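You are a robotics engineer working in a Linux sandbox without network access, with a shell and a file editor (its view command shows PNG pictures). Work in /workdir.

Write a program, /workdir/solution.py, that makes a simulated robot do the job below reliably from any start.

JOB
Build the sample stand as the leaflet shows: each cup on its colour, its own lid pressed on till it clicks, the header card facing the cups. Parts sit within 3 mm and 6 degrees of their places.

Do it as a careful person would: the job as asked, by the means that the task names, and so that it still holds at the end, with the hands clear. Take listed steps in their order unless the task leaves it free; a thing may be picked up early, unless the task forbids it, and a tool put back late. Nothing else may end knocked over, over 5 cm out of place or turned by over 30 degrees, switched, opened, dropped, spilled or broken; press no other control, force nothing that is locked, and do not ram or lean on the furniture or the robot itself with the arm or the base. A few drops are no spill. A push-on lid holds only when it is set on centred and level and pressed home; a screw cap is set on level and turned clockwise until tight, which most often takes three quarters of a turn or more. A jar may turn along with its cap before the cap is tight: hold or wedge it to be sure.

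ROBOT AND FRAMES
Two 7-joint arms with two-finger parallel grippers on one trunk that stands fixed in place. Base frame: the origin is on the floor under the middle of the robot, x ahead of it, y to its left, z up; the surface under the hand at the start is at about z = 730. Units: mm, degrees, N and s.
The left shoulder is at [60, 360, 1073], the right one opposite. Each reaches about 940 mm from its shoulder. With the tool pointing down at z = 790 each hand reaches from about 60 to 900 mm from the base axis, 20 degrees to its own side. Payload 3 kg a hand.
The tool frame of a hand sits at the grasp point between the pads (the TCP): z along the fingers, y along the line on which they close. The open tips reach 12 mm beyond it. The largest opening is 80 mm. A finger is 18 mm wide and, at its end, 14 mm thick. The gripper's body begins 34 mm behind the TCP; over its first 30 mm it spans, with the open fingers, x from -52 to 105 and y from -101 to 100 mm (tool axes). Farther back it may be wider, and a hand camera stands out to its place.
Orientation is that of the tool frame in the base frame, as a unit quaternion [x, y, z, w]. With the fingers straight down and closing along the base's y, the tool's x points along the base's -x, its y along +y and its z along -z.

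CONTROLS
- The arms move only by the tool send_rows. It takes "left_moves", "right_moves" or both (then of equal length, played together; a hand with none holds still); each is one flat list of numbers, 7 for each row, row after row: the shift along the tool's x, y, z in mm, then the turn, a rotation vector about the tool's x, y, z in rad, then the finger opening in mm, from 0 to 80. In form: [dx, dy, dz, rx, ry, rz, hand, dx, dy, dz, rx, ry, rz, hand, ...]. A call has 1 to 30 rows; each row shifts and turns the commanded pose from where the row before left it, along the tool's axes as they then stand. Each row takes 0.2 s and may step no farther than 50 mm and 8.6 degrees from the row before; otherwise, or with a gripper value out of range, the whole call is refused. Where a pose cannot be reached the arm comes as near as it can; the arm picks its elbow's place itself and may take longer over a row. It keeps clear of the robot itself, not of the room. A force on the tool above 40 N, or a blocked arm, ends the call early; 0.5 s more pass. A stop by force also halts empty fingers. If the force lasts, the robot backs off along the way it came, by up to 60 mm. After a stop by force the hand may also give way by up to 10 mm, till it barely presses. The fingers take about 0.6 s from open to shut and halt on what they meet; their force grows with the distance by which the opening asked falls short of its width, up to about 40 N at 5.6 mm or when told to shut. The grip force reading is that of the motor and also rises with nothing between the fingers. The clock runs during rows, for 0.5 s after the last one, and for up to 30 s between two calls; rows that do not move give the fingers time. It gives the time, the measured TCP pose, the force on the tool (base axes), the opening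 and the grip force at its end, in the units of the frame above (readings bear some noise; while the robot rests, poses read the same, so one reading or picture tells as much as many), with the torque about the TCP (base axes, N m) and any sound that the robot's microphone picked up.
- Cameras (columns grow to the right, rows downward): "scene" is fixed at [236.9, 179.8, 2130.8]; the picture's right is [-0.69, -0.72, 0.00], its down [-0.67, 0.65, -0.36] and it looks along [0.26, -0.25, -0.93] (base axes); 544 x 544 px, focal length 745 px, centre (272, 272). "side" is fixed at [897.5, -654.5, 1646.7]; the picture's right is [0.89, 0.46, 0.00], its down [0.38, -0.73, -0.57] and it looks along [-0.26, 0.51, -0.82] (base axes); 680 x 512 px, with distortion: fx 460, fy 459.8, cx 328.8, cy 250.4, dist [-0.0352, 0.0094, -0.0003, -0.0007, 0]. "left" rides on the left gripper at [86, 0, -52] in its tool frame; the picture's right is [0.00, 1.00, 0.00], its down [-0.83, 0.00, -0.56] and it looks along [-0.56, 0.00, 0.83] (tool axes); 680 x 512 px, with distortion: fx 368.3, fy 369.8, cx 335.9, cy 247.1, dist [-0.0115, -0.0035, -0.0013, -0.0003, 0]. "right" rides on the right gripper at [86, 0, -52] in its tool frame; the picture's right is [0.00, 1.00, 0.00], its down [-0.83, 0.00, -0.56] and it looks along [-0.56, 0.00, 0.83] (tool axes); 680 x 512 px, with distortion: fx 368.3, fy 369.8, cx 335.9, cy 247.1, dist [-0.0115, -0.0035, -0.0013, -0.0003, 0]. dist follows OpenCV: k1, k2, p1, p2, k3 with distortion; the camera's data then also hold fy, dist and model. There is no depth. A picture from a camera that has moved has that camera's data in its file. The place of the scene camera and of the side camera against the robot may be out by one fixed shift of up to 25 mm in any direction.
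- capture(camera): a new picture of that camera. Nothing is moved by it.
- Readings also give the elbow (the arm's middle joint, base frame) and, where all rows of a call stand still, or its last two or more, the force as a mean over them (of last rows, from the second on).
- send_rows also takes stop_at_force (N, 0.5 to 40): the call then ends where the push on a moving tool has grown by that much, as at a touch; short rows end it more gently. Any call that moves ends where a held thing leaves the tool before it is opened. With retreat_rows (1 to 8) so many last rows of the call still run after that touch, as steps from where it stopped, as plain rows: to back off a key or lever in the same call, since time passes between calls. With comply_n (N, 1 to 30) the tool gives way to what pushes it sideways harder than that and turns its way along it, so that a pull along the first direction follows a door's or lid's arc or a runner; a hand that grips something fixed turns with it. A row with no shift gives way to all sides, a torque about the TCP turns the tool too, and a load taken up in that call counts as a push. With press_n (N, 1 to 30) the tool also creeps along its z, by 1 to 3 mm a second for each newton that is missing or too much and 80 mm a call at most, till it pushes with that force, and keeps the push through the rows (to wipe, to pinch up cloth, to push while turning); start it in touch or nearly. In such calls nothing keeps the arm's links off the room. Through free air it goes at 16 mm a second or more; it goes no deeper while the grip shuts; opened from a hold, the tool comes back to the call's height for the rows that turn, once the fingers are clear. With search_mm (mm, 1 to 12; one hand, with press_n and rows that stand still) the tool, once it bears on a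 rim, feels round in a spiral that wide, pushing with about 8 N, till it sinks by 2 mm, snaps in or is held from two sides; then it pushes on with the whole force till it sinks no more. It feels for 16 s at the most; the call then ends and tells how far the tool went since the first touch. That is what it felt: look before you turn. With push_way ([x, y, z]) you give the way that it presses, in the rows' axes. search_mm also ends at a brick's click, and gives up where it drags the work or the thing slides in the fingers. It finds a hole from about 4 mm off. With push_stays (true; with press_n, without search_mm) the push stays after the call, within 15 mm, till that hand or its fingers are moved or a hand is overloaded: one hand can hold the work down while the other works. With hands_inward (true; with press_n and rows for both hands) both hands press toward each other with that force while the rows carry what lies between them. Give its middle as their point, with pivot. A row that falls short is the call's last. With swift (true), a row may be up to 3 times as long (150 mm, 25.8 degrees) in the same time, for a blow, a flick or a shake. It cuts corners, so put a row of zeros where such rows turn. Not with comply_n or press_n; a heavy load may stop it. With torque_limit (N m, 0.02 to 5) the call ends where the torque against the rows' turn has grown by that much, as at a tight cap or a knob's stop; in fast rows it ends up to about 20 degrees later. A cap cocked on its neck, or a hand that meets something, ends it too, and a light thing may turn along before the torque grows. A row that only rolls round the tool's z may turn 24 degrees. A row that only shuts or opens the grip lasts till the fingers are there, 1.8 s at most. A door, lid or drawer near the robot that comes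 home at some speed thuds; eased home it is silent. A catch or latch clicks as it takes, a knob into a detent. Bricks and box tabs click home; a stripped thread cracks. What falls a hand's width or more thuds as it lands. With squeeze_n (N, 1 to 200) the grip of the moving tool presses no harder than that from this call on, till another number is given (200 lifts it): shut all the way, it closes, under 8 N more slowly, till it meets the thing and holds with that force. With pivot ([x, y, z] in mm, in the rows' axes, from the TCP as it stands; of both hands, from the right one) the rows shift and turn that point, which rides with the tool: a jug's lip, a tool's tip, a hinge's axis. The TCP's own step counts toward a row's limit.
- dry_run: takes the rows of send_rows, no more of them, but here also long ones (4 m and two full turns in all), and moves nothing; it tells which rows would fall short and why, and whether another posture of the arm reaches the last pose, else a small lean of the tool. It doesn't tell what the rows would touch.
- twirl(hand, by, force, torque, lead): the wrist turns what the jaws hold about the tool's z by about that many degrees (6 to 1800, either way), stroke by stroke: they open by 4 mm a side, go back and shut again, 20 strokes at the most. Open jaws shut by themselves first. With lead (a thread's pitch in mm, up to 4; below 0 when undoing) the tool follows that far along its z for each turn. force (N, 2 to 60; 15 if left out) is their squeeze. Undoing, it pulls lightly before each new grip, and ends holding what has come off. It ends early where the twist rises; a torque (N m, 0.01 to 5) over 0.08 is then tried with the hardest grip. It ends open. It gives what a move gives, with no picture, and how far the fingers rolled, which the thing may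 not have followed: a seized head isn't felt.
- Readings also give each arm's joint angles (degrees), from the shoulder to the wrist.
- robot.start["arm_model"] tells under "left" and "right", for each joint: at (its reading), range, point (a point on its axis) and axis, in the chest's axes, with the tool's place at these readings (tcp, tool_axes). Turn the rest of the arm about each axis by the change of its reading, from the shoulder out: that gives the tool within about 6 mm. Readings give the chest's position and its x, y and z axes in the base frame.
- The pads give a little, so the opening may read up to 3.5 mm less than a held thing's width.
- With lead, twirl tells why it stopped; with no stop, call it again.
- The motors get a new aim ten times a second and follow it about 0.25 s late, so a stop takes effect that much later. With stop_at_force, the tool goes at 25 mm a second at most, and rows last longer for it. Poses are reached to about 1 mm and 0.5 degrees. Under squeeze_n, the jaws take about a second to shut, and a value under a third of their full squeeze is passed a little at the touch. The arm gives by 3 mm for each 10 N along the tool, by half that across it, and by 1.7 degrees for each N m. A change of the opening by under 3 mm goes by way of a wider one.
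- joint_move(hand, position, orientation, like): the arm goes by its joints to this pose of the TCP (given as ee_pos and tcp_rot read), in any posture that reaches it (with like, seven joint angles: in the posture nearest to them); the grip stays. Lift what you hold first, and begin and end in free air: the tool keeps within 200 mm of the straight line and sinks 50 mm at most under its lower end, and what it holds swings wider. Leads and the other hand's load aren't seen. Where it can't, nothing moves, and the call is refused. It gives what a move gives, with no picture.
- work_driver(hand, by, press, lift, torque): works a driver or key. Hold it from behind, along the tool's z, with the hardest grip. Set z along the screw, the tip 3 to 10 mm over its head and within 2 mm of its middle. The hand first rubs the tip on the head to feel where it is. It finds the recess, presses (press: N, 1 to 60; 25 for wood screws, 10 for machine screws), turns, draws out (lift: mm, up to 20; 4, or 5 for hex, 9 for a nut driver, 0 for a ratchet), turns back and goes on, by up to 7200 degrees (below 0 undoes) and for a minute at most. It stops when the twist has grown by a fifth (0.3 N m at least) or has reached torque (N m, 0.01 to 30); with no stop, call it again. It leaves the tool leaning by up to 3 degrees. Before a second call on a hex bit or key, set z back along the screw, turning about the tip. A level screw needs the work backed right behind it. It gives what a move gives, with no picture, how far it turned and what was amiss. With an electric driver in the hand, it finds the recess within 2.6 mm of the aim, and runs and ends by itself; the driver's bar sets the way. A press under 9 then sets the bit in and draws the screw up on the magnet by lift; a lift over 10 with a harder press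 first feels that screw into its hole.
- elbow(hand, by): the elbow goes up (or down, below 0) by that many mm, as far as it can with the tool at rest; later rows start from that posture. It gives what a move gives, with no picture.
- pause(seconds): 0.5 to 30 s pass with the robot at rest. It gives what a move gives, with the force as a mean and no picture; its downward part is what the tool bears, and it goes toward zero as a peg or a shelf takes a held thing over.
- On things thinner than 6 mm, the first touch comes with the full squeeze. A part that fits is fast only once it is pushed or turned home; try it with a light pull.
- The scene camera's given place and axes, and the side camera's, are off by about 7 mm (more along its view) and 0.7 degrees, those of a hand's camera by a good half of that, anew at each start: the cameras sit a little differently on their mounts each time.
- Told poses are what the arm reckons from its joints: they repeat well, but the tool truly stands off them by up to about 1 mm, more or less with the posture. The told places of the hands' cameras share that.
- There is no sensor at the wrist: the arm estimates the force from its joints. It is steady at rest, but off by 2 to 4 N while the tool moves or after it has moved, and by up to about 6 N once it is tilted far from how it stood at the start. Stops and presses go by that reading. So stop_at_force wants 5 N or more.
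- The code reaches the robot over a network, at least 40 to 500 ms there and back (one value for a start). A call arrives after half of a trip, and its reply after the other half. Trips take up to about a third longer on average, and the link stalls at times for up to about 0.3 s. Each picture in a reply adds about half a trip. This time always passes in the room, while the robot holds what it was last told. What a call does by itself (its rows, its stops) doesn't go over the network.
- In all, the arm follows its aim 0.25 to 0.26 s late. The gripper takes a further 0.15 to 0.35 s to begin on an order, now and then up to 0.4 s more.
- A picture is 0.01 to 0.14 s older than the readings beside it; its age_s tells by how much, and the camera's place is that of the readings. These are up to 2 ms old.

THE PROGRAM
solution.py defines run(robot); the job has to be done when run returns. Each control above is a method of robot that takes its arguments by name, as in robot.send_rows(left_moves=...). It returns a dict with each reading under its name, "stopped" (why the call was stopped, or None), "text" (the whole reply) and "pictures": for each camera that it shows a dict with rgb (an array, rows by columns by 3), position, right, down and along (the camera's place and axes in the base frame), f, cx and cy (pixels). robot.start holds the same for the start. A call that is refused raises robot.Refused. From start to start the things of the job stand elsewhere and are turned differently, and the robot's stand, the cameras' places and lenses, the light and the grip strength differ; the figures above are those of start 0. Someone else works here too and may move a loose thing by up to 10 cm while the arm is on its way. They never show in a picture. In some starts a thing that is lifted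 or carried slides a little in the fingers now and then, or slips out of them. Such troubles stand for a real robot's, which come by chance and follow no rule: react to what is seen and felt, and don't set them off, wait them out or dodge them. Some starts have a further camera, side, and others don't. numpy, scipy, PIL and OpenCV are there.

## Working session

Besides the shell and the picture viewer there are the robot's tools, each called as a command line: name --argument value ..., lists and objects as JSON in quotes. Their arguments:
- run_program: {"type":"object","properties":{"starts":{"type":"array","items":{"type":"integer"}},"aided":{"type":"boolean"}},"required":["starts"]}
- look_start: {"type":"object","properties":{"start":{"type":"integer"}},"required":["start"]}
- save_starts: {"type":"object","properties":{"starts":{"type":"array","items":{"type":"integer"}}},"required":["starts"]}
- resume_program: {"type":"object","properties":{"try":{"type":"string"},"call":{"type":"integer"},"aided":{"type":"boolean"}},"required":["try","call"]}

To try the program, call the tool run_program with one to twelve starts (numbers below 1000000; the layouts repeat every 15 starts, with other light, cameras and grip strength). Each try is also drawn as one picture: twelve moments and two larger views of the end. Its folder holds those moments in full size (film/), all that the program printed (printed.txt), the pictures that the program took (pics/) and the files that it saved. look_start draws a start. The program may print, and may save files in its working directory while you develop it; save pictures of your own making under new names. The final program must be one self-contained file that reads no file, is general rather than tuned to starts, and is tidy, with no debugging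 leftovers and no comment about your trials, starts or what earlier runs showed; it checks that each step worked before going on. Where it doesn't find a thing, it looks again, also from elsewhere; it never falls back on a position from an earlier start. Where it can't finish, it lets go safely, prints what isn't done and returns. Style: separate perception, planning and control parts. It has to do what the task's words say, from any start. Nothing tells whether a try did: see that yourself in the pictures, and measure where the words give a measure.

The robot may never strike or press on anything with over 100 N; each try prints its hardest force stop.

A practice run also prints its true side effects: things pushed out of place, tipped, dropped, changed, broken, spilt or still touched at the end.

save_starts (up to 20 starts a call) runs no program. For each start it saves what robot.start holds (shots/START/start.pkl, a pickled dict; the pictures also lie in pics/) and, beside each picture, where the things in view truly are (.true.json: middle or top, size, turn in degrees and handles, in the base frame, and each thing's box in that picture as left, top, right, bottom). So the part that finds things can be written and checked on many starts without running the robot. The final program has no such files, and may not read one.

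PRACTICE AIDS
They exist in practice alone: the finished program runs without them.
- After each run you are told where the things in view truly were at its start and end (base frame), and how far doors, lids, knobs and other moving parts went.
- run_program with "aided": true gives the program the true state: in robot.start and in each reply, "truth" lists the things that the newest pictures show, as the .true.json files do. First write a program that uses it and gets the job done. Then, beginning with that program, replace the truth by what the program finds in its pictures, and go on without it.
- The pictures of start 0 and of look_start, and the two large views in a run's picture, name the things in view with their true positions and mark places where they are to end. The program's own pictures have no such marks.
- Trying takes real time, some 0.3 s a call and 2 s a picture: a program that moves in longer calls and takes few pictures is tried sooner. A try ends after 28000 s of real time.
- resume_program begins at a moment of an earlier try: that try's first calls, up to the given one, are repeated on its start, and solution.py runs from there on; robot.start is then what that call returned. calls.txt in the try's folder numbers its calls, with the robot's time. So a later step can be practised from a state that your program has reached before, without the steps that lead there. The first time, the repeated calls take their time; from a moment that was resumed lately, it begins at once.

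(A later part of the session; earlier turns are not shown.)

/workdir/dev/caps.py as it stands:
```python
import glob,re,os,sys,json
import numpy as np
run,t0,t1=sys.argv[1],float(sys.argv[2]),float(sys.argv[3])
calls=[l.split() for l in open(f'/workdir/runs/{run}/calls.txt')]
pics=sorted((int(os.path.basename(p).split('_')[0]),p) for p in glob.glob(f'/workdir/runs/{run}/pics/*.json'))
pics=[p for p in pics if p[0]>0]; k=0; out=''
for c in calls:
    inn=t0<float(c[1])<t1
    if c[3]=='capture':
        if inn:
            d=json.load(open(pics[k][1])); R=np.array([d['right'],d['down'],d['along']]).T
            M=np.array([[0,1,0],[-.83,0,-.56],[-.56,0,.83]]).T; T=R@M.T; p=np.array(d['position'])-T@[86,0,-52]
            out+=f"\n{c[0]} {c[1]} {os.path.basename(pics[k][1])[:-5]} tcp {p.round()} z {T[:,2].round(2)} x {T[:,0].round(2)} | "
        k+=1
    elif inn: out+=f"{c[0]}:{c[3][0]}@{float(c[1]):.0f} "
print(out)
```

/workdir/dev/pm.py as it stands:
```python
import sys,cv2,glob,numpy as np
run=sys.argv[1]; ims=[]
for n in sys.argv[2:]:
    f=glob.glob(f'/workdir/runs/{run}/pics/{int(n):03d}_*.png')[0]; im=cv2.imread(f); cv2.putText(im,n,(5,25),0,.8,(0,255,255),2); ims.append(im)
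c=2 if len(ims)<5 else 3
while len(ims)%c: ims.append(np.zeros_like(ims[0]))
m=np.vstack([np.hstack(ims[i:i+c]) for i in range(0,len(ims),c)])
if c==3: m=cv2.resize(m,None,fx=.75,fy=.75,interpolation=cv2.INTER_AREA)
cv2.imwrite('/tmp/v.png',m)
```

run_program --starts '[48]'

```text
start 48: the program ran to its end; ended at 360 s after 227 calls; force stops 0; side effects: none; picture: runs/049_start48/film.png
truly, at the start (base frame, mm): sample stand base middle [452.0, -13.0, 741.0], turned 38.0 degrees; holed shelf middle [712.0, -85.0, 734.0], turned -90.0 degrees; wooden upright middle [572.0, 215.0, 758.0], turned 72.0 degrees; dark cross peg middle [650.0, -224.0, 734.0], turned -164.0 degrees; wooden upright middle [778.0, 227.0, 758.0], turned -130.0 degrees; dark cross peg middle [695.0, -332.0, 734.0], turned 6.0 degrees; header card middle [879.0, -358.0, 793.0], turned -120.0 degrees; yellow sample cup middle [866.0, 247.0, 751.0], turned 37.0 degrees; green sample cup middle [695.0, 166.0, 753.0], turned -137.0 degrees; red sample cup middle [788.0, 79.0, 755.0], turned -168.0 degrees; blue sample cup middle [661.0, 270.0, 758.0], turned 51.0 degrees; black sample cup middle [480.0, 228.0, 762.0], turned 129.0 degrees; yellow cup lid middle [454.0, -283.0, 737.0], turned 89.0 degrees; green cup lid middle [665.0, -462.0, 737.0], turned 79.0 degrees; red cup lid middle [512.0, -460.0, 737.0], turned 46.0 degrees; blue cup lid middle [767.0, -335.0, 737.0], turned -66.0 degrees
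truly, at the end (base frame, mm): sample stand base middle [452.0, -13.0, 741.0], turned 38.0 degrees; holed shelf middle [456.0, -18.0, 772.0], turned 38.0 degrees; wooden upright middle [318.0, -128.0, 768.0], turned -142.0 degrees; dark cross peg middle [318.0, -128.0, 781.0], turned -142.0 degrees; wooden upright middle [594.0, 91.0, 768.0], turned -141.0 degrees; dark cross peg middle [594.0, 91.0, 781.0], turned 38.0 degrees; header card middle [879.0, -358.0, 793.0], turned -120.0 degrees; yellow sample cup middle [866.0, 247.0, 751.0], turned 37.0 degrees; green sample cup middle [695.0, 166.0, 753.0], turned -137.0 degrees; red sample cup middle [788.0, 79.0, 755.0], turned -168.0 degrees; blue sample cup middle [661.0, 270.0, 758.0], turned 51.0 degrees; black sample cup middle [480.0, 228.0, 762.0], turned 129.0 degrees; yellow cup lid middle [454.0, -283.0, 737.0], turned 89.0 degrees; green cup lid middle [665.0, -462.0, 737.0], turned 79.0 degrees; red cup lid middle [512.0, -460.0, 737.0], turned 46.0 degrees; blue cup lid middle [767.0, -335.0, 737.0], turned -66.0 degrees
[c227] Not in place: card, yellow cup, green cup, red cup, blue cup, black cup, yellow lid, green
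```

```bash
cd /workdir; tail -52 runs/049_start48/log.txt | cut -c1-150
```

```text
[c167 p40 330s]   see peg agree 0.79/124 moved [ 0.23  0.11 -0.08 -0.    0.    0.11]
[c169 p40 332s]   settle [-0.02  0.39 -0.26 -0.09  0.24 -0.03]
[c170 p40 334s]   feel short -0.44 F [-1.7 -0.2  2.1]
[c172 p40 337s]   shut 8.3 24.5
[c174 p41 340s]   hand peg agree 0.88/95 moved [ 0.17 -0.09 -0.5   0.02 -0.07  0.19]
[c174 p41 340s]     width 8.3
[c174 p41 340s]   lifted peg 8.3 24.4
[c177 p42 348s]   hand peg agree 0.89/95 moved [ 0.2  -0.04 -0.22  0.04  0.34 -0.04]
[c177 p42 348s]     width 8.3
[c180 p43 354s]   hand peg agree 0.92/95 moved [ 0.05 -0.07  0.02  0.02  0.18  0.03]
[c180 p43 354s]     width 8.3
[c183 p44 359s]   hand peg agree 0.91/95 moved [ 0.01  0.02 -0.19  0.02 -0.32 -0.02]
[c183 p44 359s]     width 8.3
[c183 p44 359s]   follow stand agree 0.90/153 moved [-0.21 -0.39  0.05 -0.01 -0.01  0.12]
[c183 p44 359s]   see upright agree 0.70/30 moved [ 0.03 -0.    0.    0.    0.   -0.  ]
[c189 p44 368s]   settle [ 0.01  0.37 -0.14  0.23 -0.09  0.02]
[c190 p44 374s]   feel short 0.04 F [-1.3 -0.4 -0.5]
[c191 p45 375s]   hand peg agree 0.86/57 moved [ 0.01 -0.04  0.18 -0.07  0.82 -0.05]
[c191 p45 375s]     width 8.3
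[c191 p45 375s]   follow stand agree 0.91/321 moved [-0.09  0.28  0.02 -0.01 -0.   -0.15]
[c192 p45 377s]   feel short -0.03 F [-0.4 -0.7 -0.5]
[c193 p46 379s]   follow stand agree 0.89/326 moved [ 0.24 -0.19 -0.16 -0.01 -0.01 -0.01]
[c193 p46 379s]   misfit peg 0.47 [0.17 0.22 0.04 0.76 0.18 0.17]
[c197 p47 385s]   follow stand agree 0.91/485 moved [-0.1   0.17 -0.13 -0.01 -0.01  0.04]
[c197 p47 385s]   see peg agree 0.84/77 moved [ 0.23 -1.77 -0.14  0.3   0.06  0.05]
[c197 p47 385s]   see peg agree 0.84/77 moved [ 0.27 -1.42 -0.25  0.45  0.03  0.2 ]
[c197 p47 385s]   misfit peg 1.55 [ 0.29 -1.26 -0.01  1.04  0.23  0.19]
[c197 p47 385s]   see peg agree 0.76/79 moved [ 0.   -0.11  0.   -0.    0.    0.07]
[c197 p47 385s] STATE 197
[c200 p48 393s]   follow stand agree 0.88/1007 moved [-0.32  0.43  0.38  0.   -0.01  0.02]
[c200 p48 393s]   see peg agree 0.96/73 moved [ 0.19 -0.29 -0.54 -0.03  0.07 -0.14]
[c200 p48 393s]   see peg agree 0.93/75 moved [ 0.62 -1.22 -0.42 -0.08  0.08 -0.28]
[c202 p48 397s]   settle [ 0.12  0.1   0.04  0.01 -0.05 -0.03]
[c203 p48 399s]   feel short 0.06 F [-1.3 -0.3  0.6]
[c205 p48 403s]   shut 55.4 10.0
[c208 p49 409s]   follow stand agree 0.84/996 moved [ 0.02 -0.32 -0.16  0.   -0.01 -0.  ]
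[c208 p49 409s]   see peg agree 0.99/75 moved [ 0.38  0.13 -0.7  -0.03  0.13 -0.12]
[c208 p49 409s]   see peg agree 0.99/75 moved [ 0.38  0.13 -0.7  -0.03  0.13 -0.12]
[c211 p49 420s]   SWING True left [-30.3, -27.0, 5.2, 153.5, 3.0, 53.8, -27.6]
[c214 p50 428s]   follow stand agree 0.82/892 moved [ 0.02  0.14 -0.41 -0.    0.03  0.  ]
[c214 p50 428s]   see peg agree 0.92/74 moved [-0.35  0.02 -0.71 -0.11 -0.11  0.07]
[c214 p50 428s]   see peg agree 0.81/74 moved [-0.32 -1.34 -0.41 -0.12 -0.06  0.14]
[c217 p50 432s]   settle [ 0.31 -0.07  0.6   0.21  0.14  0.4 ]
[c218 p50 433s]   feel short 0.5 F [ 0.9  0.2 -0.5]
[c220 p50 438s]   shut 55.4 9.2
[c223 p51 443s]   follow stand agree 0.86/898 moved [-0.16 -0.04 -0.04 -0.    0.02 -0.03]
[c223 p51 443s]   see peg agree 0.96/75 moved [ 0.04 -0.65 -0.68 -0.03 -0.09  0.12]
[c223 p51 443s]   see peg agree 0.96/75 moved [ 0.04 -0.65 -0.68 -0.03 -0.09  0.12]
[c223 p51 443s]   still held False
[c223 p51 443s]   still held False
[c223 p51 443s]   still held False
[c227 p51 451s] Not in place: card, yellow cup, green cup, red cup, blue cup, black cup, yellow lid, green lid, red lid, blue lid, black lid.
```

```bash
cd /workdir; cat > dev/brief.sh <<'EOF'
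python3 /workdir/dev/caps.py $1 $2 $3 | cut -c1-75 | awk '{gsub(/[\[\]]/," "); if ($4=="tcp") { if ($7<900) printf "%s %s %s %s %s %s; ", $1,$2,$3,$5,$6,$7; else printf "."} }'; echo
EOF
bash dev/brief.sh 045_start48 800 1030; echo; bash dev/brief.sh 045_start47 400 1150
```

```text
494 800.2 537_right 867. -351. 855.; 498 813.7 542_right 480. 144. 864.; 501 816.9 545_right 426. 20. 861.; 509 827.4 553_right 431. 15. 835.; 513 833.7 557_right 431. 15. 895.; .524 862.8 569_left 451. 2. 894.; 527 866.7 572_left 449. 32. 895.; 530 872.6 575_left 404. 14. 896.; 535 882.9 580_right 424. -10. 897.; ..............590 987.9 638_left 433. 12. 896.; 597 998.4 645_left 433. 13. 850.; 600 999.8 648_left 427. 20. 860.; 605 1007.1 653_left 431. 15. 832.; 609 1013.8 657_left 431. 16. 889.; 

244 400.7 276_left 476. 427. 832.; 252 411.4 285_left 478. 428. 786.; 255 418.5 288_left 479. 144. 791.; 258 423.0 291_left 583. 76. 832.; 262 430.1 295_left 581. 75. 790.; 266 435.8 300_left 582. 76. 850.; 270 441.5 304_left 659. 346. 836.; 277 451.1 311_left 659. 347. 791.; 280 458.4 315_left 480. 80. 799.; 283 463.3 318_left 583. 10. 840.; 286 469.1 321_left 581. 9. 801.; 290 476.1 325_left 582. 10. 859.; 292 480.5 327_left 581. 9. 899.; 300 496.4 336_left 608. 3. 896.; 303 500.3 339_left 594. 31. 895.; 306 505.4 342_left 557. 9. 896.; 311 515.3 348_right 575. -16. 897.; ........................403 717.6 445_left 607. 4. 894.; 406 721.5 448_left 594. 30. 896.; 409 726.7 451_left 557. 9. 895.; 414 735.8 456_right 574. -16. 893.; ..............466 833.1 511_left 775. 387. 818.; 478 851.4 523_left 775. 385. 770.; 481 858.1 526_left 480. 272. 776.; 484 863.4 529_left 403. 140. 780.; 491 876.3 537_left 428. 161. 894.; 494 880.2 540_left 417. 190. 895.; 497 885.5 543_left 379. 168. 895.; 502 894.6 548_right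 403. 143. 896.; 511 923.3 558_left 406. 140. 822.; 518 934.6 565_left 404. 141. 771.; 521 940.0 568_left 404. 168. 811.; 528 954.3 575_left 427. 161. 895.; 531 958.2 578_left 417. 190. 895.; 534 963.3 581_left 379. 168. 895.; 539 972.5 587_right 406. 142. 894.; 546 989.9 594_left 404. 168. 836.; 553 999.4 601_left 405. 169. 791.; 556 1003.9 604_left 448. 64. 799.; 559 1008.5 607_left 583. 10. 841.; 563 1016.6 611_left 581. 9. 798.; 567 1023.4 615_left 582. 10. 858.; 571 1030.1 620_left 854. 413. 844.; 578 1042.4 627_left 848. 438. 895.; 581 1046.3 630_left 829. 413. 895.; 584 1050.3 633_left 847. 388. 895.; ..............634 1145.5 685_left 928. 406. 861.; 
```

```bash
cd /workdir; python3 dev/pm.py 045_start48 545 553 557 569 572 638 645 653 657; cp /tmp/v.png /tmp/v1.png; python3 dev/pm.py 045_start47 318 321 325 327 336 339 342 348 445
```

```text
(no output)
```

View /tmp/v1.png

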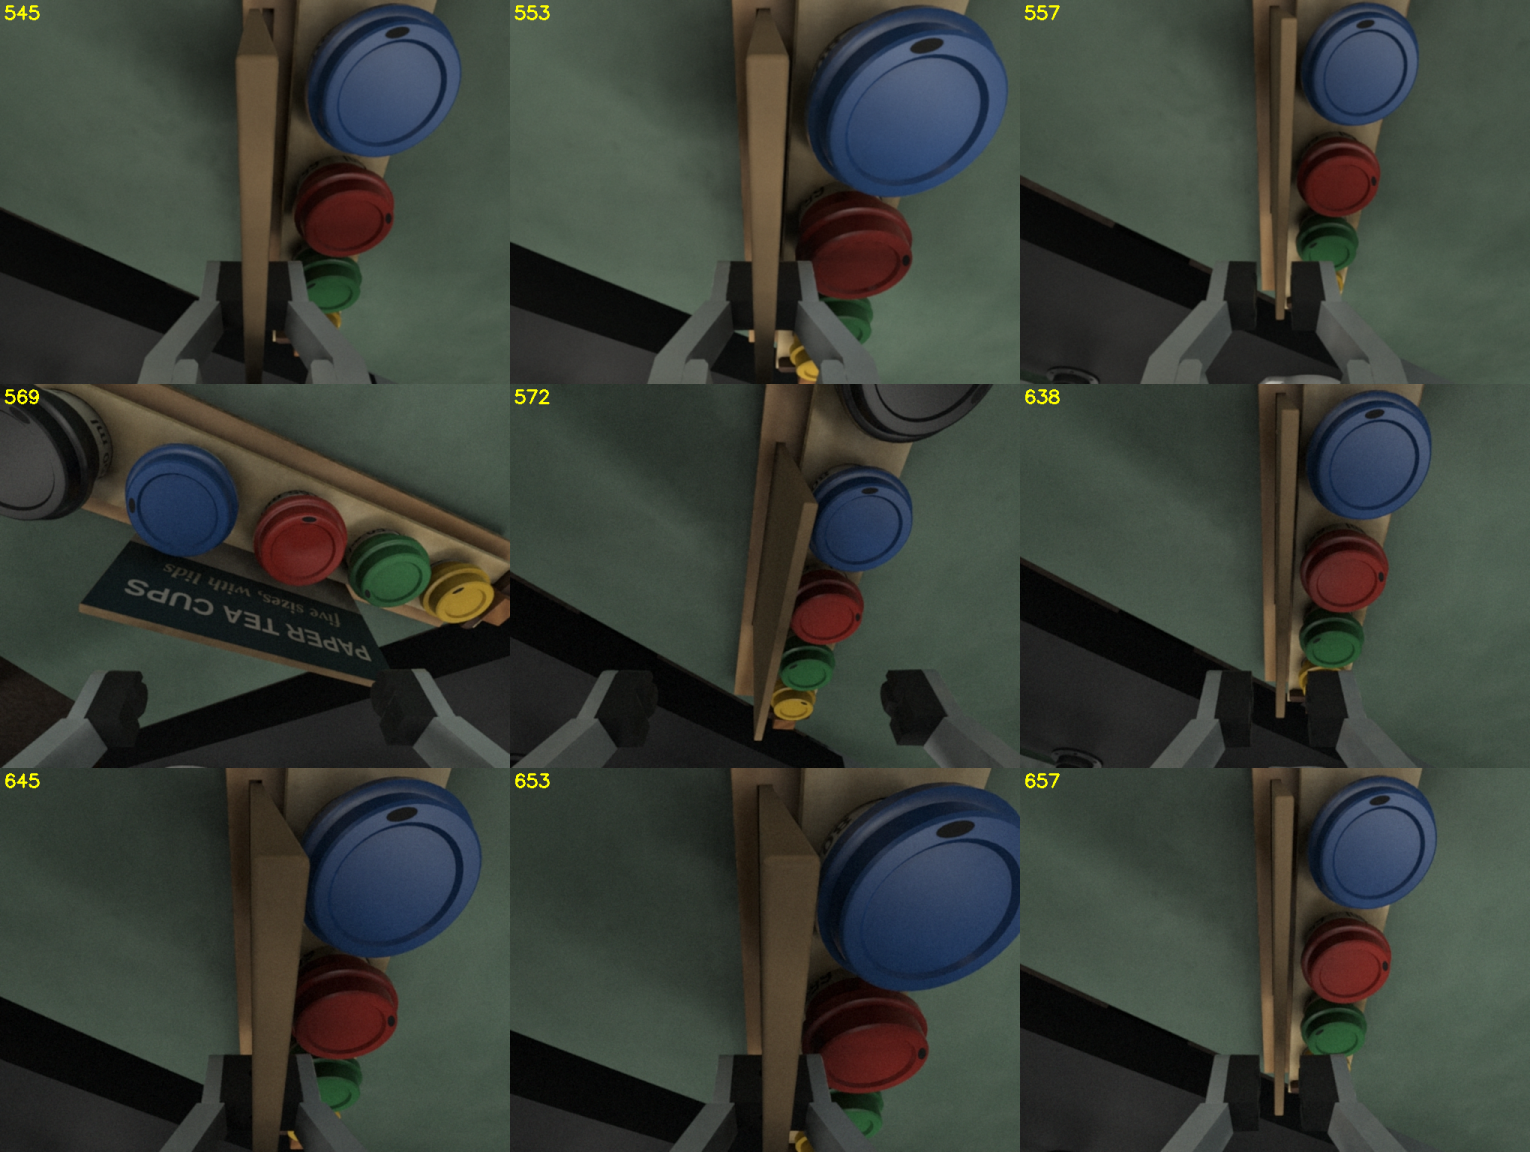

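View /tmp/v.png

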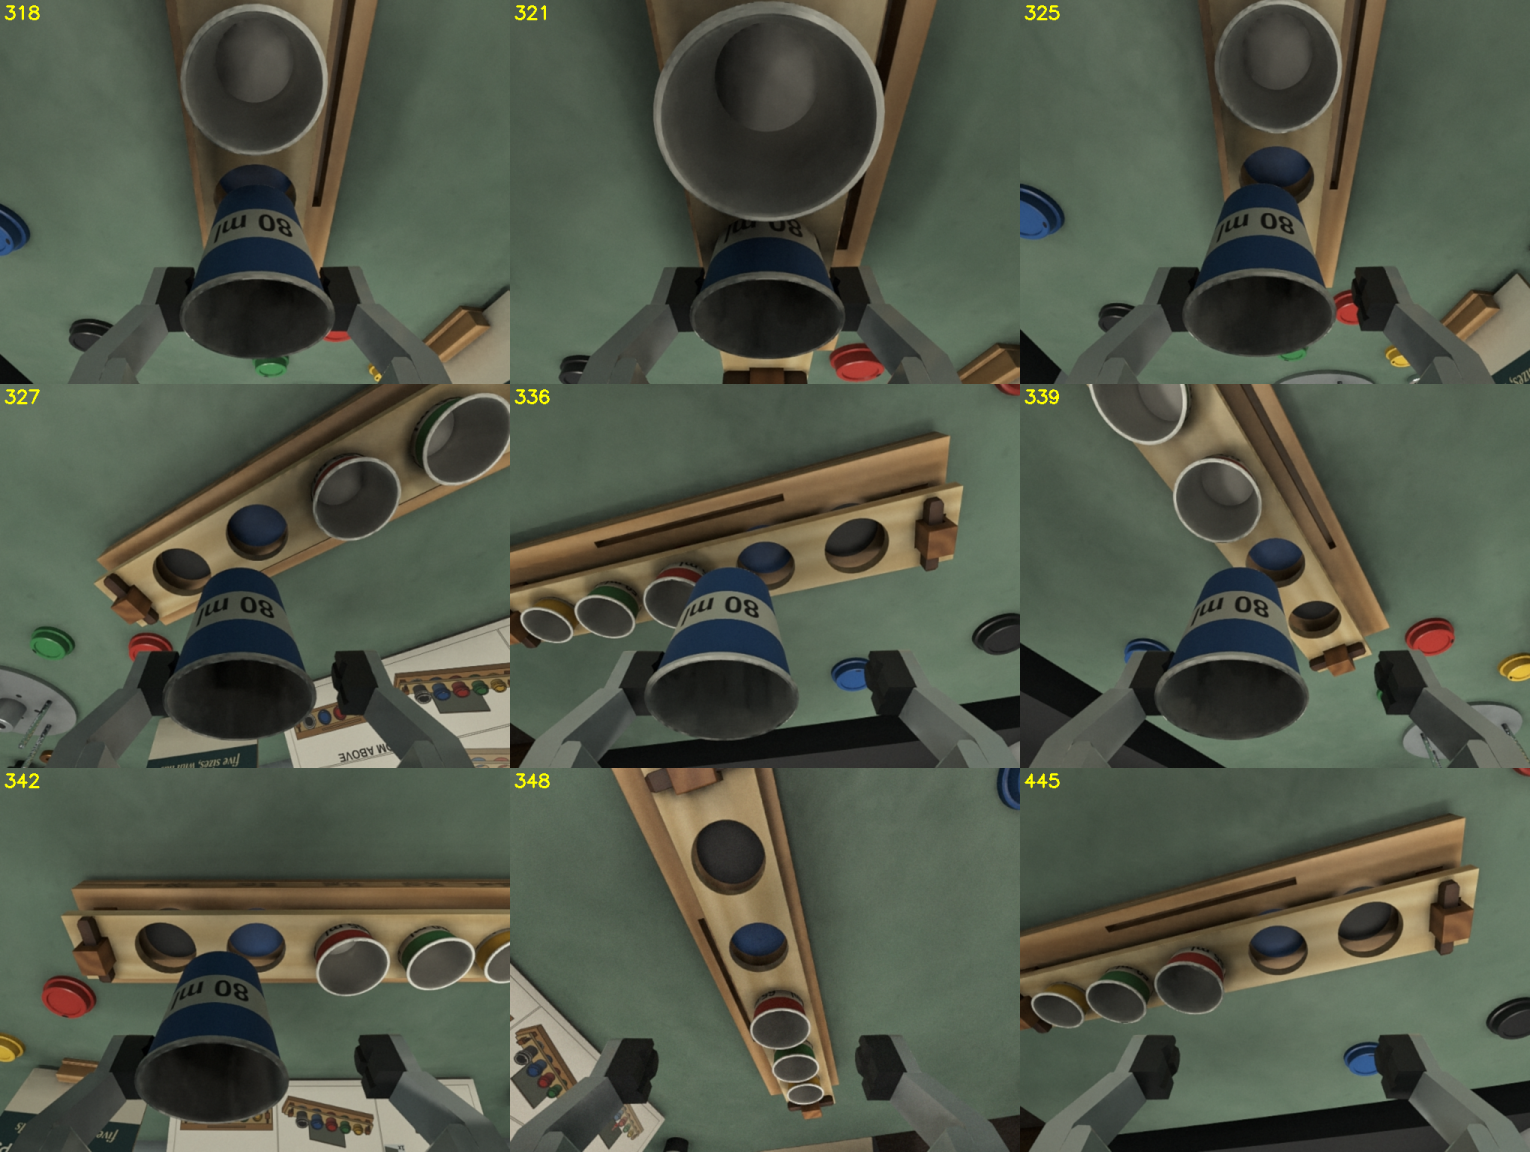

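```bash
cd /workdir; ls; wc -l src/*.py; awk 'length>120' src/*.py | head; cat dev/build.sh
```

```text
__pycache__
dev
pics
runs
shots
solution.py
src
src_v1
src_v2
src_v3
src_v4
src_v5
src_v6
src_v7
start0
   268 src/a_geom.py
   218 src/b_parts.py
   343 src/c_vision.py
   364 src/d_detect.py
   567 src/e_plan.py
   178 src/f_control.py
   508 src/g_job.py
   209 src/h_steps.py
  2655 total
#!/bin/bash
# build.sh [extra dev file]: concatenates the modules
cd /workdir; cat src/[a-y]_*.py > dev/core.py
if [ -n "$1" ]; then cat dev/core.py "$@" > solution.py; else cp dev/core.py solution.py; fi
python3 -m py_compile solution.py
```

```bash
cd /workdir; cat src/g_job.py
```

```text
# ======================================================================================
# The job: keeping track of the parts, and taking and setting them down
# ======================================================================================

TABLE, TRAVEL_HEIGHT, SWING_HEIGHT = 730.0, 215.0, 250.0
PARKING = (400, 520, 1020, 0)
SURVEY = ((400, 400, 1000, 0), (400, 110, 1000, 0), (650, 110, 1000, 0), (650, 400, 1000, 0),
          (810, 430, 1040, -90), (560, 300, 960, -90), (660, 170, 980, -165))
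SECOND_LOOK = ((420, 300, 960, -165), (560, 420, 960, -165), (720, 300, 1000, 0), (520, 250, 960, 45),
               (720, 150, 1000, -90))
PROBES = 0.7 * np.array([(0, 0, 0), (0, 0, 0), (0, 1, 1), (0, -1, -1), (1, 0, 0), (-1, 0, 0)])


def mirrored(side, x, y, z, yaw):
    """A pose of the left hand, pointing down, or its mirror image for the right one."""
    return flat(x, SIDES[side] * y, z, SIDES[side] * yaw) @ DOWN


def misfit(thing, pose, goal):
    """How far any point of a part is from where it would be at the goal."""
    yaw = yaw_of(inverse(goal) @ pose)
    goal = goal @ turn('z', yaw - wrap(yaw, thing.shape.period) if thing.shape.period else yaw)
    corners = thing.shape.corners()
    return np.linalg.norm(apply(pose, corners) - apply(goal, corners), axis=1).max()


@dataclass
class Hold:
    """A part between an arm's fingers, the grip as it is by now, and the spot from which the part came."""
    arm: Arm
    thing: Thing
    grip: Grip
    origin: np.ndarray

    @property
    def held(self):
        """The part's pose in the tool frame."""
        return inverse(self.grip.tool)

    @property
    def pose(self):
        return self.arm.pose @ self.held

    @property
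    def filled(self):
        """Whether the fingers stand as far apart as the part asks."""
        return 0.75 * self.grip.width - 1.5 < self.arm.width < self.grip.width + 2

    def fit(self, picture, others=()):
        spread = HANGING if self.grip.sag else PINCHED
        return fit_in_hand(self.thing.shape, self.held, picture, others, spread, self.grip.drift)

    def tool_for(self, pose):
        return pose @ self.grip.tool

    def lag(self, goal, way):
        """How far the part still is from a pose, along a direction."""
        return (goal - self.pose)[:3, 3] @ way


class Workbench:
    """What is where, and the looking and moving that all steps share."""

    def __init__(self, robot):
        self.link = Link(robot)
        self.arms = {side: Arm(self.link, side) for side in SIDES}
        self.base, self.shelf = Thing('base', base_shape()), Thing('shelf', shelf_shape())
        self.card, self.holder = Thing('card', card_shape()), Thing('holder', holder_shape())
        self.uprights = [Thing('upright', upright_shape()) for _ in range(2)]
        self.pegs = [Thing('peg', peg_shape()) for _ in range(2)]
        self.cups = [Thing('cup', cup_shape(colour), colour) for colour in COLOURS]
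        self.lids = [Thing('lid', lid_shape(colour), colour) for colour in COLOURS]
        self.parts = [self.base, self.shelf, self.card, *self.cups, *self.uprights, *self.lids, *self.pegs]
        self.things = [*self.parts, self.holder]
        self.level, self.planner, self.hold = TABLE, None, None
        self.card_home, self.dragged = None, False
        self.failed_picks, self.focus = [], None

    def free_arms(self):
        return [arm for arm in self.arms.values() if self.hold is None or arm is not self.hold.arm]

    def loose(self):
        """The parts that are neither mounted nor held."""
        held = self.hold and self.hold.thing
        return [thing for thing in self.parts if thing.seat is None and thing not in (self.base, held)]

    def stand(self):
        """The base with all that is mounted on it."""
        members = [(self.base.shape, np.eye(4))] + [(t.shape, t.seat) for t in self.parts if t.seat is not None]
        return Thing('stand', Group(members), pose=self.base.pose)

    def move_stand(self, pose):
        self.base.pose = pose
        for thing in self.parts:
            if thing.seat is not None:
                thing.pose = pose @ thing.seat

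    def stand_card(self, pose):
        """Notes where the card stands in its holder, and the holder's first place."""
        self.card.pose, self.holder.pose = pose, flat(*pose[:2, 3], self.level, yaw_of(pose))
        if self.card_home is None:
            self.card_home = pose

    # ---- seeing ----

    def tour(self, views):
        """Pictures of the table from the free hands."""
        pictures = []
        for arm in self.free_arms():
            own, arm.opening = [], 80.0
            for view in views:
                self.travel(arm, mirrored(arm.side, *view))
                own.append(arm.look())
            if arm.camera.table_tint is None:
                calibrate_on_fingers(arm.camera, own[:3])
                learn_table_tint(arm.camera, own, self.level)
            pictures += own
        return pictures

    def look_round(self, point):
        """Close pictures of a place from several sides."""
        pictures = []
        for side, tool in self.planner.viewpoints(point, [arm.side for arm in self.free_arms()]):
            self.arms[side].opening = 80.0
            self.travel(self.arms[side], tool)
            pictures.append(self.arms[side].look())
        return pictures

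    def survey(self):
        """Finds the stand and all loose parts anew, and maps what else stands about."""
        close = [] if self.focus is None else self.look_round(self.focus)
        hints = {thing: thing.pose for thing in self.loose()}
        for thing in hints:
            thing.pose = None
        pictures = list(close)
        for views in (SURVEY, SECOND_LOOK):
            pictures += self.tour(views)
            self.find_stand(pictures)
            for thing, hint in hints.items():
                if thing.pose is None and not self.find_at_seat(thing, close):
                    self.locate(thing, pictures, hint)
            if complete := all(thing.pose is not None for thing in [self.base, *hints]):
                break
        if self.base.pose is None:
            raise Trouble('the base is not to be seen')
        for thing in self.parts:
            if thing.seat is not None and not self.see(thing, pictures, SEATED).good(0.45):
                self.locate(thing, pictures)
        if self.planner is None:
            self.level += adjust(pictures, [thing for thing in self.things if thing.pose is not None])
        if self.planner is None or (complete and self.hold is None):
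            surroundings = Surroundings(pictures, self.things, self.level)
            self.planner = Planner(self.things, surroundings, self.level, self.failed_picks)

    def find_stand(self, pictures):
        stand = self.stand()
        backing, stand.pose = find(stand, pictures, [], self.level, stand.pose)
        if backing > 0.3:
            if self.planner is None:
                self.level += adjust(pictures, [stand], (10, 8, 6, 4, 3, 2))
            self.move_stand(stand.pose)

    def locate(self, thing, pictures, hint=None):
        """Finds a part standing on the table or, failing that, wherever it has fallen."""
        others = known(self.parts if thing is self.card else self.things, thing)
        backing, pose = find(thing, pictures, others, self.level, hint)
        if backing < 1.0 and self.planner is not None and thing.shape.coats:
            rating, fallen = Search(thing, pictures, others, self.planner.surroundings).find()
            if rating > 0.42:
                backing, pose = 1.0, at_rest(thing.shape, fallen, self.level)
        if backing < (0.3 if thing.seat is None else 1.0):
            return
        if thing.tried_seat is not None and misfit(thing, pose, self.base.pose @ thing.tried_seat) < 4:
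            thing.pose = pose
            if thing.seat is not None or (thing.kind != 'lid' and self.note_seated(thing, pictures)):
                return
        thing.pose, thing.seat, thing.tried_seat, thing.way_out = pose, None, None, None
        if thing is self.card:
            self.stand_card(pose)

    def find_at_seat(self, thing, pictures):
        """Whether a part is at the seat to which it was brought, be it only half way in."""
        if thing.tried_seat is not None and thing.way_out is not None and pictures:
            goal = self.base.pose @ thing.tried_seat
            fit = fit_on_way(thing, goal, thing.way_out, pictures, known(self.things, thing))
            if fit.good():
                thing.pose = fit.pose
                if thing.kind != 'lid':
                    self.note_seated(thing, pictures)
        return thing.pose is not None

    def note_seated(self, thing, pictures):
        """Whether pictures show a part in the seat to which it was brought. If so, it counts as mounted."""
        goal = self.base.pose @ thing.tried_seat
        fit = self.see(thing, pictures, SEATED, goal)
        if not fit.good(0.45) or misfit(thing, fit.pose, goal) > 3:
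            return False
        thing.pose = shift(*(apply(fit.pose, thing.centre) - apply(goal, thing.centre))[:2]) @ goal
        thing.pose = self.see(thing, pictures, PLAY).pose
        thing.seat = inverse(self.base.pose) @ thing.pose
        return True

    def in_hand(self, picture):
        return [] if self.hold is None else [(self.hold.thing.shape, picture.hand @ self.hold.held)]

    def see(self, thing, pictures, spread, *further):
        """Fits a part that is not in the hand to pictures, starting from its last pose or from further ones."""
        others = known(self.things, thing) + self.in_hand(pictures[0])
        return best_fit(confirm(thing, pose, pictures, others, spread) for pose in (thing.pose, *further))

    def see_stand(self, picture):
        fit = follow(self.stand(), picture, known([*self.loose(), self.holder]) + self.in_hand(picture))
        if not fit.good(0.4):
            raise Trouble('the stand is not where it was')
        self.move_stand(fit.pose)

    def see_hold(self):
        """Measures how the part sits in the fingers. Where it is hidden or that need not be known,
        their opening is proof enough, if they shut on it."""
        hold, picture = self.hold, self.hold.arm.look()
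        fit = hold.fit(picture, blockers(picture, hold.thing.shape, hold.pose, self.things))
        felt = not hold.grip.closed and (fit.points < 25 or hold.grip.rough)
        if not hold.filled or not (fit.good(0.5) or felt):
            raise Trouble(f'the {hold.thing} is not in the fingers as it was taken')
        if fit.good(0.5):
            change = fit.pose @ hold.grip.tool
            if hold.thing is self.card and max(gap(change, np.eye(4))) > 5:
                raise Trouble('the card has slid in the fingers')
            hold.grip = replace(hold.grip, tool=inverse(fit.pose))
            if tilt_of(change) > 14 and not hold.grip.rough:
                raise Trouble(f'the {hold.thing} has swung in the fingers')
        return picture

    # ---- moving ----

    def make_way(self, arm):
        for other in self.arms.values():
            if other is not arm:
                self.park(other)

    def choose(self, plans):
        """The cheapest plan that the robot's own reckoning agrees with."""
        height = self.level + TRAVEL_HEIGHT
        for plan in plans[:6]:
            arm, tool = self.arms[plan.pick.side], plan.pick.tool
            self.make_way(arm)
            onward = route(arm.side, tool, plan.target @ plan.pick.grip.tool, height)
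            if arm.reaches(arm.route(tool, height) + onward):
                return plan
        return plans[0]

    def go(self, arm, path, step=45.0):
        """Follows a path. If the joints would come to their ends on it, the arm swings over, high above all things."""
        if not arm.reaches(path):
            start, end = (at_least(pose, self.level + SWING_HEIGHT) for pose in (arm.pose, path[-1]))
            arm.slide((start - arm.pose)[:3, 3], step=step)
            if arm.swing(end):
                path = path[-1:]
        arm.move(*path, step=step)

    def travel(self, arm, goal, above=0.0):
        """Takes an empty hand over all things to a pose or to so far above it."""
        self.make_way(arm)
        if arm.twisted:
            self.park(arm)
            arm.swing(arm.pose)
        end = raised(goal, above)
        self.go(arm, [*arm.route(goal, max(end[2, 3], self.level + TRAVEL_HEIGHT))[:-1], end])

    def park(self, arm):
        goal = mirrored(arm.side, *PARKING)
        if gap(arm.pose, goal)[0] > 30:
            self.go(arm, arm.route(goal, self.level + TRAVEL_HEIGHT))

    def way_to(self, pose):
        """The tool's poses by which the held part comes to a pose."""
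        hold, arm = self.hold, self.hold.arm
        goal = hold.tool_for(pose)
        if np.linalg.norm((goal - arm.pose)[:2, 3]) < 15 and gap(goal, arm.pose)[1] < 10:
            return [goal]
        return [*self.planner.carrying_route(arm.side, arm.pose, arm.roll, goal, hold.thing, hold.held), goal]

    def carry(self, pose):
        """Brings the held part to a pose, looking at it on the way. Returns the last picture."""
        hold, arm = self.hold, self.hold.arm
        self.make_way(arm)
        for _ in range(6):
            path = self.way_to(pose)
            near = len(path) < 17
            try:
                self.go(arm, path if near else path[:-9], step=30)
            except Slip:
                near = False
                arm.still(4)
            picture = self.see_hold()
            if near:
                return picture
        raise Trouble(f'the {hold.thing} does not get to its place')

    # ---- taking and setting down ----

    def take(self, thing, pick):
        """Looks at the part from near by, brings the fingers round it and shuts them."""
        arm = self.arms[pick.side]
        arm.opening, self.focus = pick.opening, thing.middle
        self.travel(arm, pick.tool, 65)
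        fit = self.see(thing, [arm.look()], STANDING)
        if not fit.good():
            raise Trouble(f'the {thing} is not where it was')
        correction = fit.pose @ inverse(thing.pose)
        tool, thing.pose = correction @ pick.tool, fit.pose
        clear = apply(thing.pose, thing.shape.corners())[:, 2].max() - tool[2, 3] + FINGER_TIP + 8
        arm.move(raised(tool, clear + 12), step=20)
        arm.settle(raised(tool, clear), 6 * UP, tolerance=0.8, tries=2)
        if arm.feel(UP * (tool - arm.pose)[2, 3], 7) > 2.5:
            self.failed_picks.append(pick.tool)
            raise Trouble(f'the fingers met something on the way to the {thing}')
        if pick.second is not None:
            arm.move(correction @ pick.second, step=3)
        grip = pick.grip
        arm.shut(grip.squeeze, grip.closed)
        x, _, z = (inverse(tool) @ arm.pose)[:3, 3] * (pick.second is None)
        hold = Hold(arm, thing, replace(grip, tool=grip.tool @ shift(x, 0, z - grip.sag)), thing.pose)
        if not hold.filled:
            self.failed_picks.append(pick.tool)
            raise Trouble(f'the fingers missed the {thing}')
        if thing.way_out is not None:
            thing.way_out *= np.sign((tool[:3, 3] - thing.middle) @ thing.way_out)
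        self.hold, thing.pose = hold, None

    def lift(self):
        hold = self.hold
        with suppress(Slip):
            if hold.thing.way_out is not None:
                self.back_out()
            else:
                hold.arm.slide(25 * hold.pose[:3, 2] if hold.thing is self.card else (15 + hold.grip.sag) * UP, step=8)
        self.see_hold()

    def let_go(self):
        hold, self.hold = self.hold, None
        hold.thing.pose = hold.pose
        hold.arm.open(hold.grip.width + 8)
        hold.arm.slide(20 * UP, step=8)
        hold.arm.slide(40 * UP)

    def line_up(self, goal, way, depth, point=(0, 0, 0), tolerance=0.35):
        """Brings a point of the held part in front of an opening that begins so far before the goal."""
        hold = self.hold
        hold.thing.way_out = -(depth + 6) * way
        hold.arm.settle(shift(*-(depth + 3) * way) @ hold.tool_for(goal), -6 * way, apply(hold.held, point), tolerance)

    def plug_in(self, goal, depth):
        """Pushes the held part down into an opening."""
        hold = self.hold
        self.line_up(goal, -UP, depth)
        if hold.arm.feel((hold.lag(goal, -UP) + 2) * -UP) > 3.5:
            hold.arm.press(-UP, 8, 1.2)

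    def back_out(self):
        """Draws the held part out of the opening into which it was going."""
        thing = self.hold.thing
        if thing.way_out is not None:
            self.hold.arm.slide(thing.way_out, step=6, comply_n=4)
            thing.way_out = None

    def set_down(self, pose):
        hold = self.hold
        self.carry(raised(pose, 25))
        hold.arm.feel((hold.lag(pose, -UP) - 0.5 + hold.grip.sag / 2) * -UP, 5)
        self.let_go()
        hold.thing.pose = pose

    def return_card(self):
        """Sets the held card back in its holder."""
        hold, self.card.tried_seat = self.hold, None
        if not self.planner.placings(hold.arm.side, hold.grip, self.card, [(raised(self.holder.pose, CARD_SEAT), 0)],
                                     [self.holder]):
            raise Trouble('the holder of the card is out of reach')
        for probe in PROBES:
            picture = self.carry(raised(self.holder.pose, HOLDER_TOP + 15))
            self.holder.pose = self.see(self.holder, [picture], STANDING).pose
            goal = raised(self.holder.pose, CARD_SEAT)
            self.plug_in(goal @ shift(*probe), HOLDER_TOP - CARD_SEAT)
            self.see_hold()
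            if misfit(self.card, hold.pose, goal) < 6:
                self.card.way_out = None
                return self.let_go()
            self.back_out()
        raise Trouble('the card does not go into its holder')

    def regrip_card(self):
        """Stands the card on the table between the loosened fingers, and takes it anew."""
        hold, arm, grip = self.hold, self.hold.arm, second_card_grip(self.hold.grip)
        spot = self.planner.standing_spot(arm.side, (hold.grip, grip), self.card, hold.pose)
        if spot is None:
            raise Trouble('there is no room to stand the card on the table')
        self.make_way(arm)
        self.go(arm, self.way_to(raised(spot, 40)), step=30)
        arm.feel(-45 * UP, 5)
        arm.open(grip.width + 5)
        hold.grip = grip
        arm.move(hold.tool_for(spot), step=5)
        arm.shut(grip.squeeze)
        arm.slide(15 * UP, step=8)
        hold.grip = replace(grip, tool=inverse(hold.fit(arm.look()).pose), drift=0)

    def put_away(self):
        """Sets the held part down where it came from or on a free spot."""
        hold = self.hold
        if hold.thing is self.card:
            return self.return_card()
        hold.grip = replace(hold.grip, run_up=0.0, rough=True)
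        spots = self.planner.free_spots(hold.thing)[:8]
        if abs(hold.origin[2, 3] - self.level) < 2 and tilt_of(hold.origin) < 2:
            spots.append(hold.origin)
        targets = [(spot @ symmetry, gap(spot, hold.pose)[0] / 100)
                   for spot in spots for symmetry in symmetries(hold.thing)]
        places = self.planner.placings(hold.arm.side, hold.grip, hold.thing, targets)
        if not places:
            raise Trouble(f'there is no room to set the {hold.thing} down')
        self.set_down(places[0][1])

    def relay(self, plan):
        self.take(plan.thing, plan.pick)
        self.lift()
        self.set_down(plan.target)
        if plan.pick.grip.rough:
            self.locate(plan.thing, self.look_round(plan.thing.middle), plan.thing.pose)

    def drag(self, plan):
        """Drags the card along in its holder."""
        for obstacle in plan.obstacles:
            plans = self.planner.asides(obstacle, [self.card.pose, *plan.path])
            if not plans:
                raise Trouble(f'the {obstacle} is in the way of the card')
            self.relay(self.choose(plans))
        self.take(self.card, plan.pick)
        self.see_hold()
        hold, self.dragged = self.hold, True
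        try:
            hold.arm.move(*(raised(hold.tool_for(pose), 2.5) for pose in [hold.pose, *plan.path]), step=8)
            hold.arm.slide(-2 * UP)
        finally:
            self.let_go()
            self.stand_card(flat(*self.card.pose[:2, 3], self.level + CARD_SEAT, yaw_of(self.card.pose)))

    def fetch(self, thing, seats, ignore=()):
        """Takes the part so that it can go to one of the seats. Returns that seat."""
        targets = [(self.base.pose @ seat @ symmetry, 0) for seat in seats for symmetry in symmetries(thing)]
        for _ in range(6):
            if (hold := self.hold) is not None:
                places = hold.thing is thing and self.planner.placings(hold.arm.side, hold.grip, thing, targets, ignore)
                if places:
                    return inverse(self.base.pose) @ places[0][1]
                self.put_away()
            if thing.pose is None:
                raise Trouble(f'the {thing} is not to be seen')
            if plans := self.planner.plans(thing, targets, ignore):
                self.take(thing, self.choose(plans).pick)
                self.lift()
                continue
            movable = [t for t in self.loose() if t.pose is not None and t not in (thing, self.card, self.shelf)]
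            if plans := (self.planner.relays(thing, targets, ignore) or self.planner.turnings(thing)
                         or self.planner.unblockings(thing, targets, ignore, movable)):
                self.relay(self.choose(plans))
            elif self.card.pose is not None and (plans := self.planner.clearings(thing, self.card, self.holder)):
                self.drag(self.choose(plans))
            else:
                break
        raise Trouble(f'no hand can take the {thing} to its place')

    def still_held(self):
        """Whether a part is still between the fingers. The grip for a cup stays open without it."""
        hold = self.hold
        if hold is None:
            return False
        self.focus = apply(hold.pose, hold.thing.centre)
        hold.arm.still(4)
        if hold.filled and hold.grip.closed:
            return hold.fit(hold.arm.look()).good(0.4)
        return hold.filled

    def free_hands(self):
        """Puts away what a hand still holds, at worst just below it, and takes both hands off."""
        for _ in range(2):
            if self.still_held() and self.hold.thing.seat is None:
                with suppress(Trouble):
                    self.back_out()
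                    self.put_away()
        if self.still_held():
            self.hold.arm.feel((self.level - self.hold.arm.pose[2, 3]) * UP)
            self.let_go()
        self.hold = None
        for arm in self.arms.values():
            arm.open(max(arm.opening, arm.width + 10))
            self.park(arm)

    def take_stock(self):
        """Clears the view and looks over the table. The card stays in the hand, as it can't stand by itself."""
        if self.still_held() and self.hold.thing is self.card:
            self.back_out()
            self.regrip_card()
        else:
            self.free_hands()
        self.survey()
```

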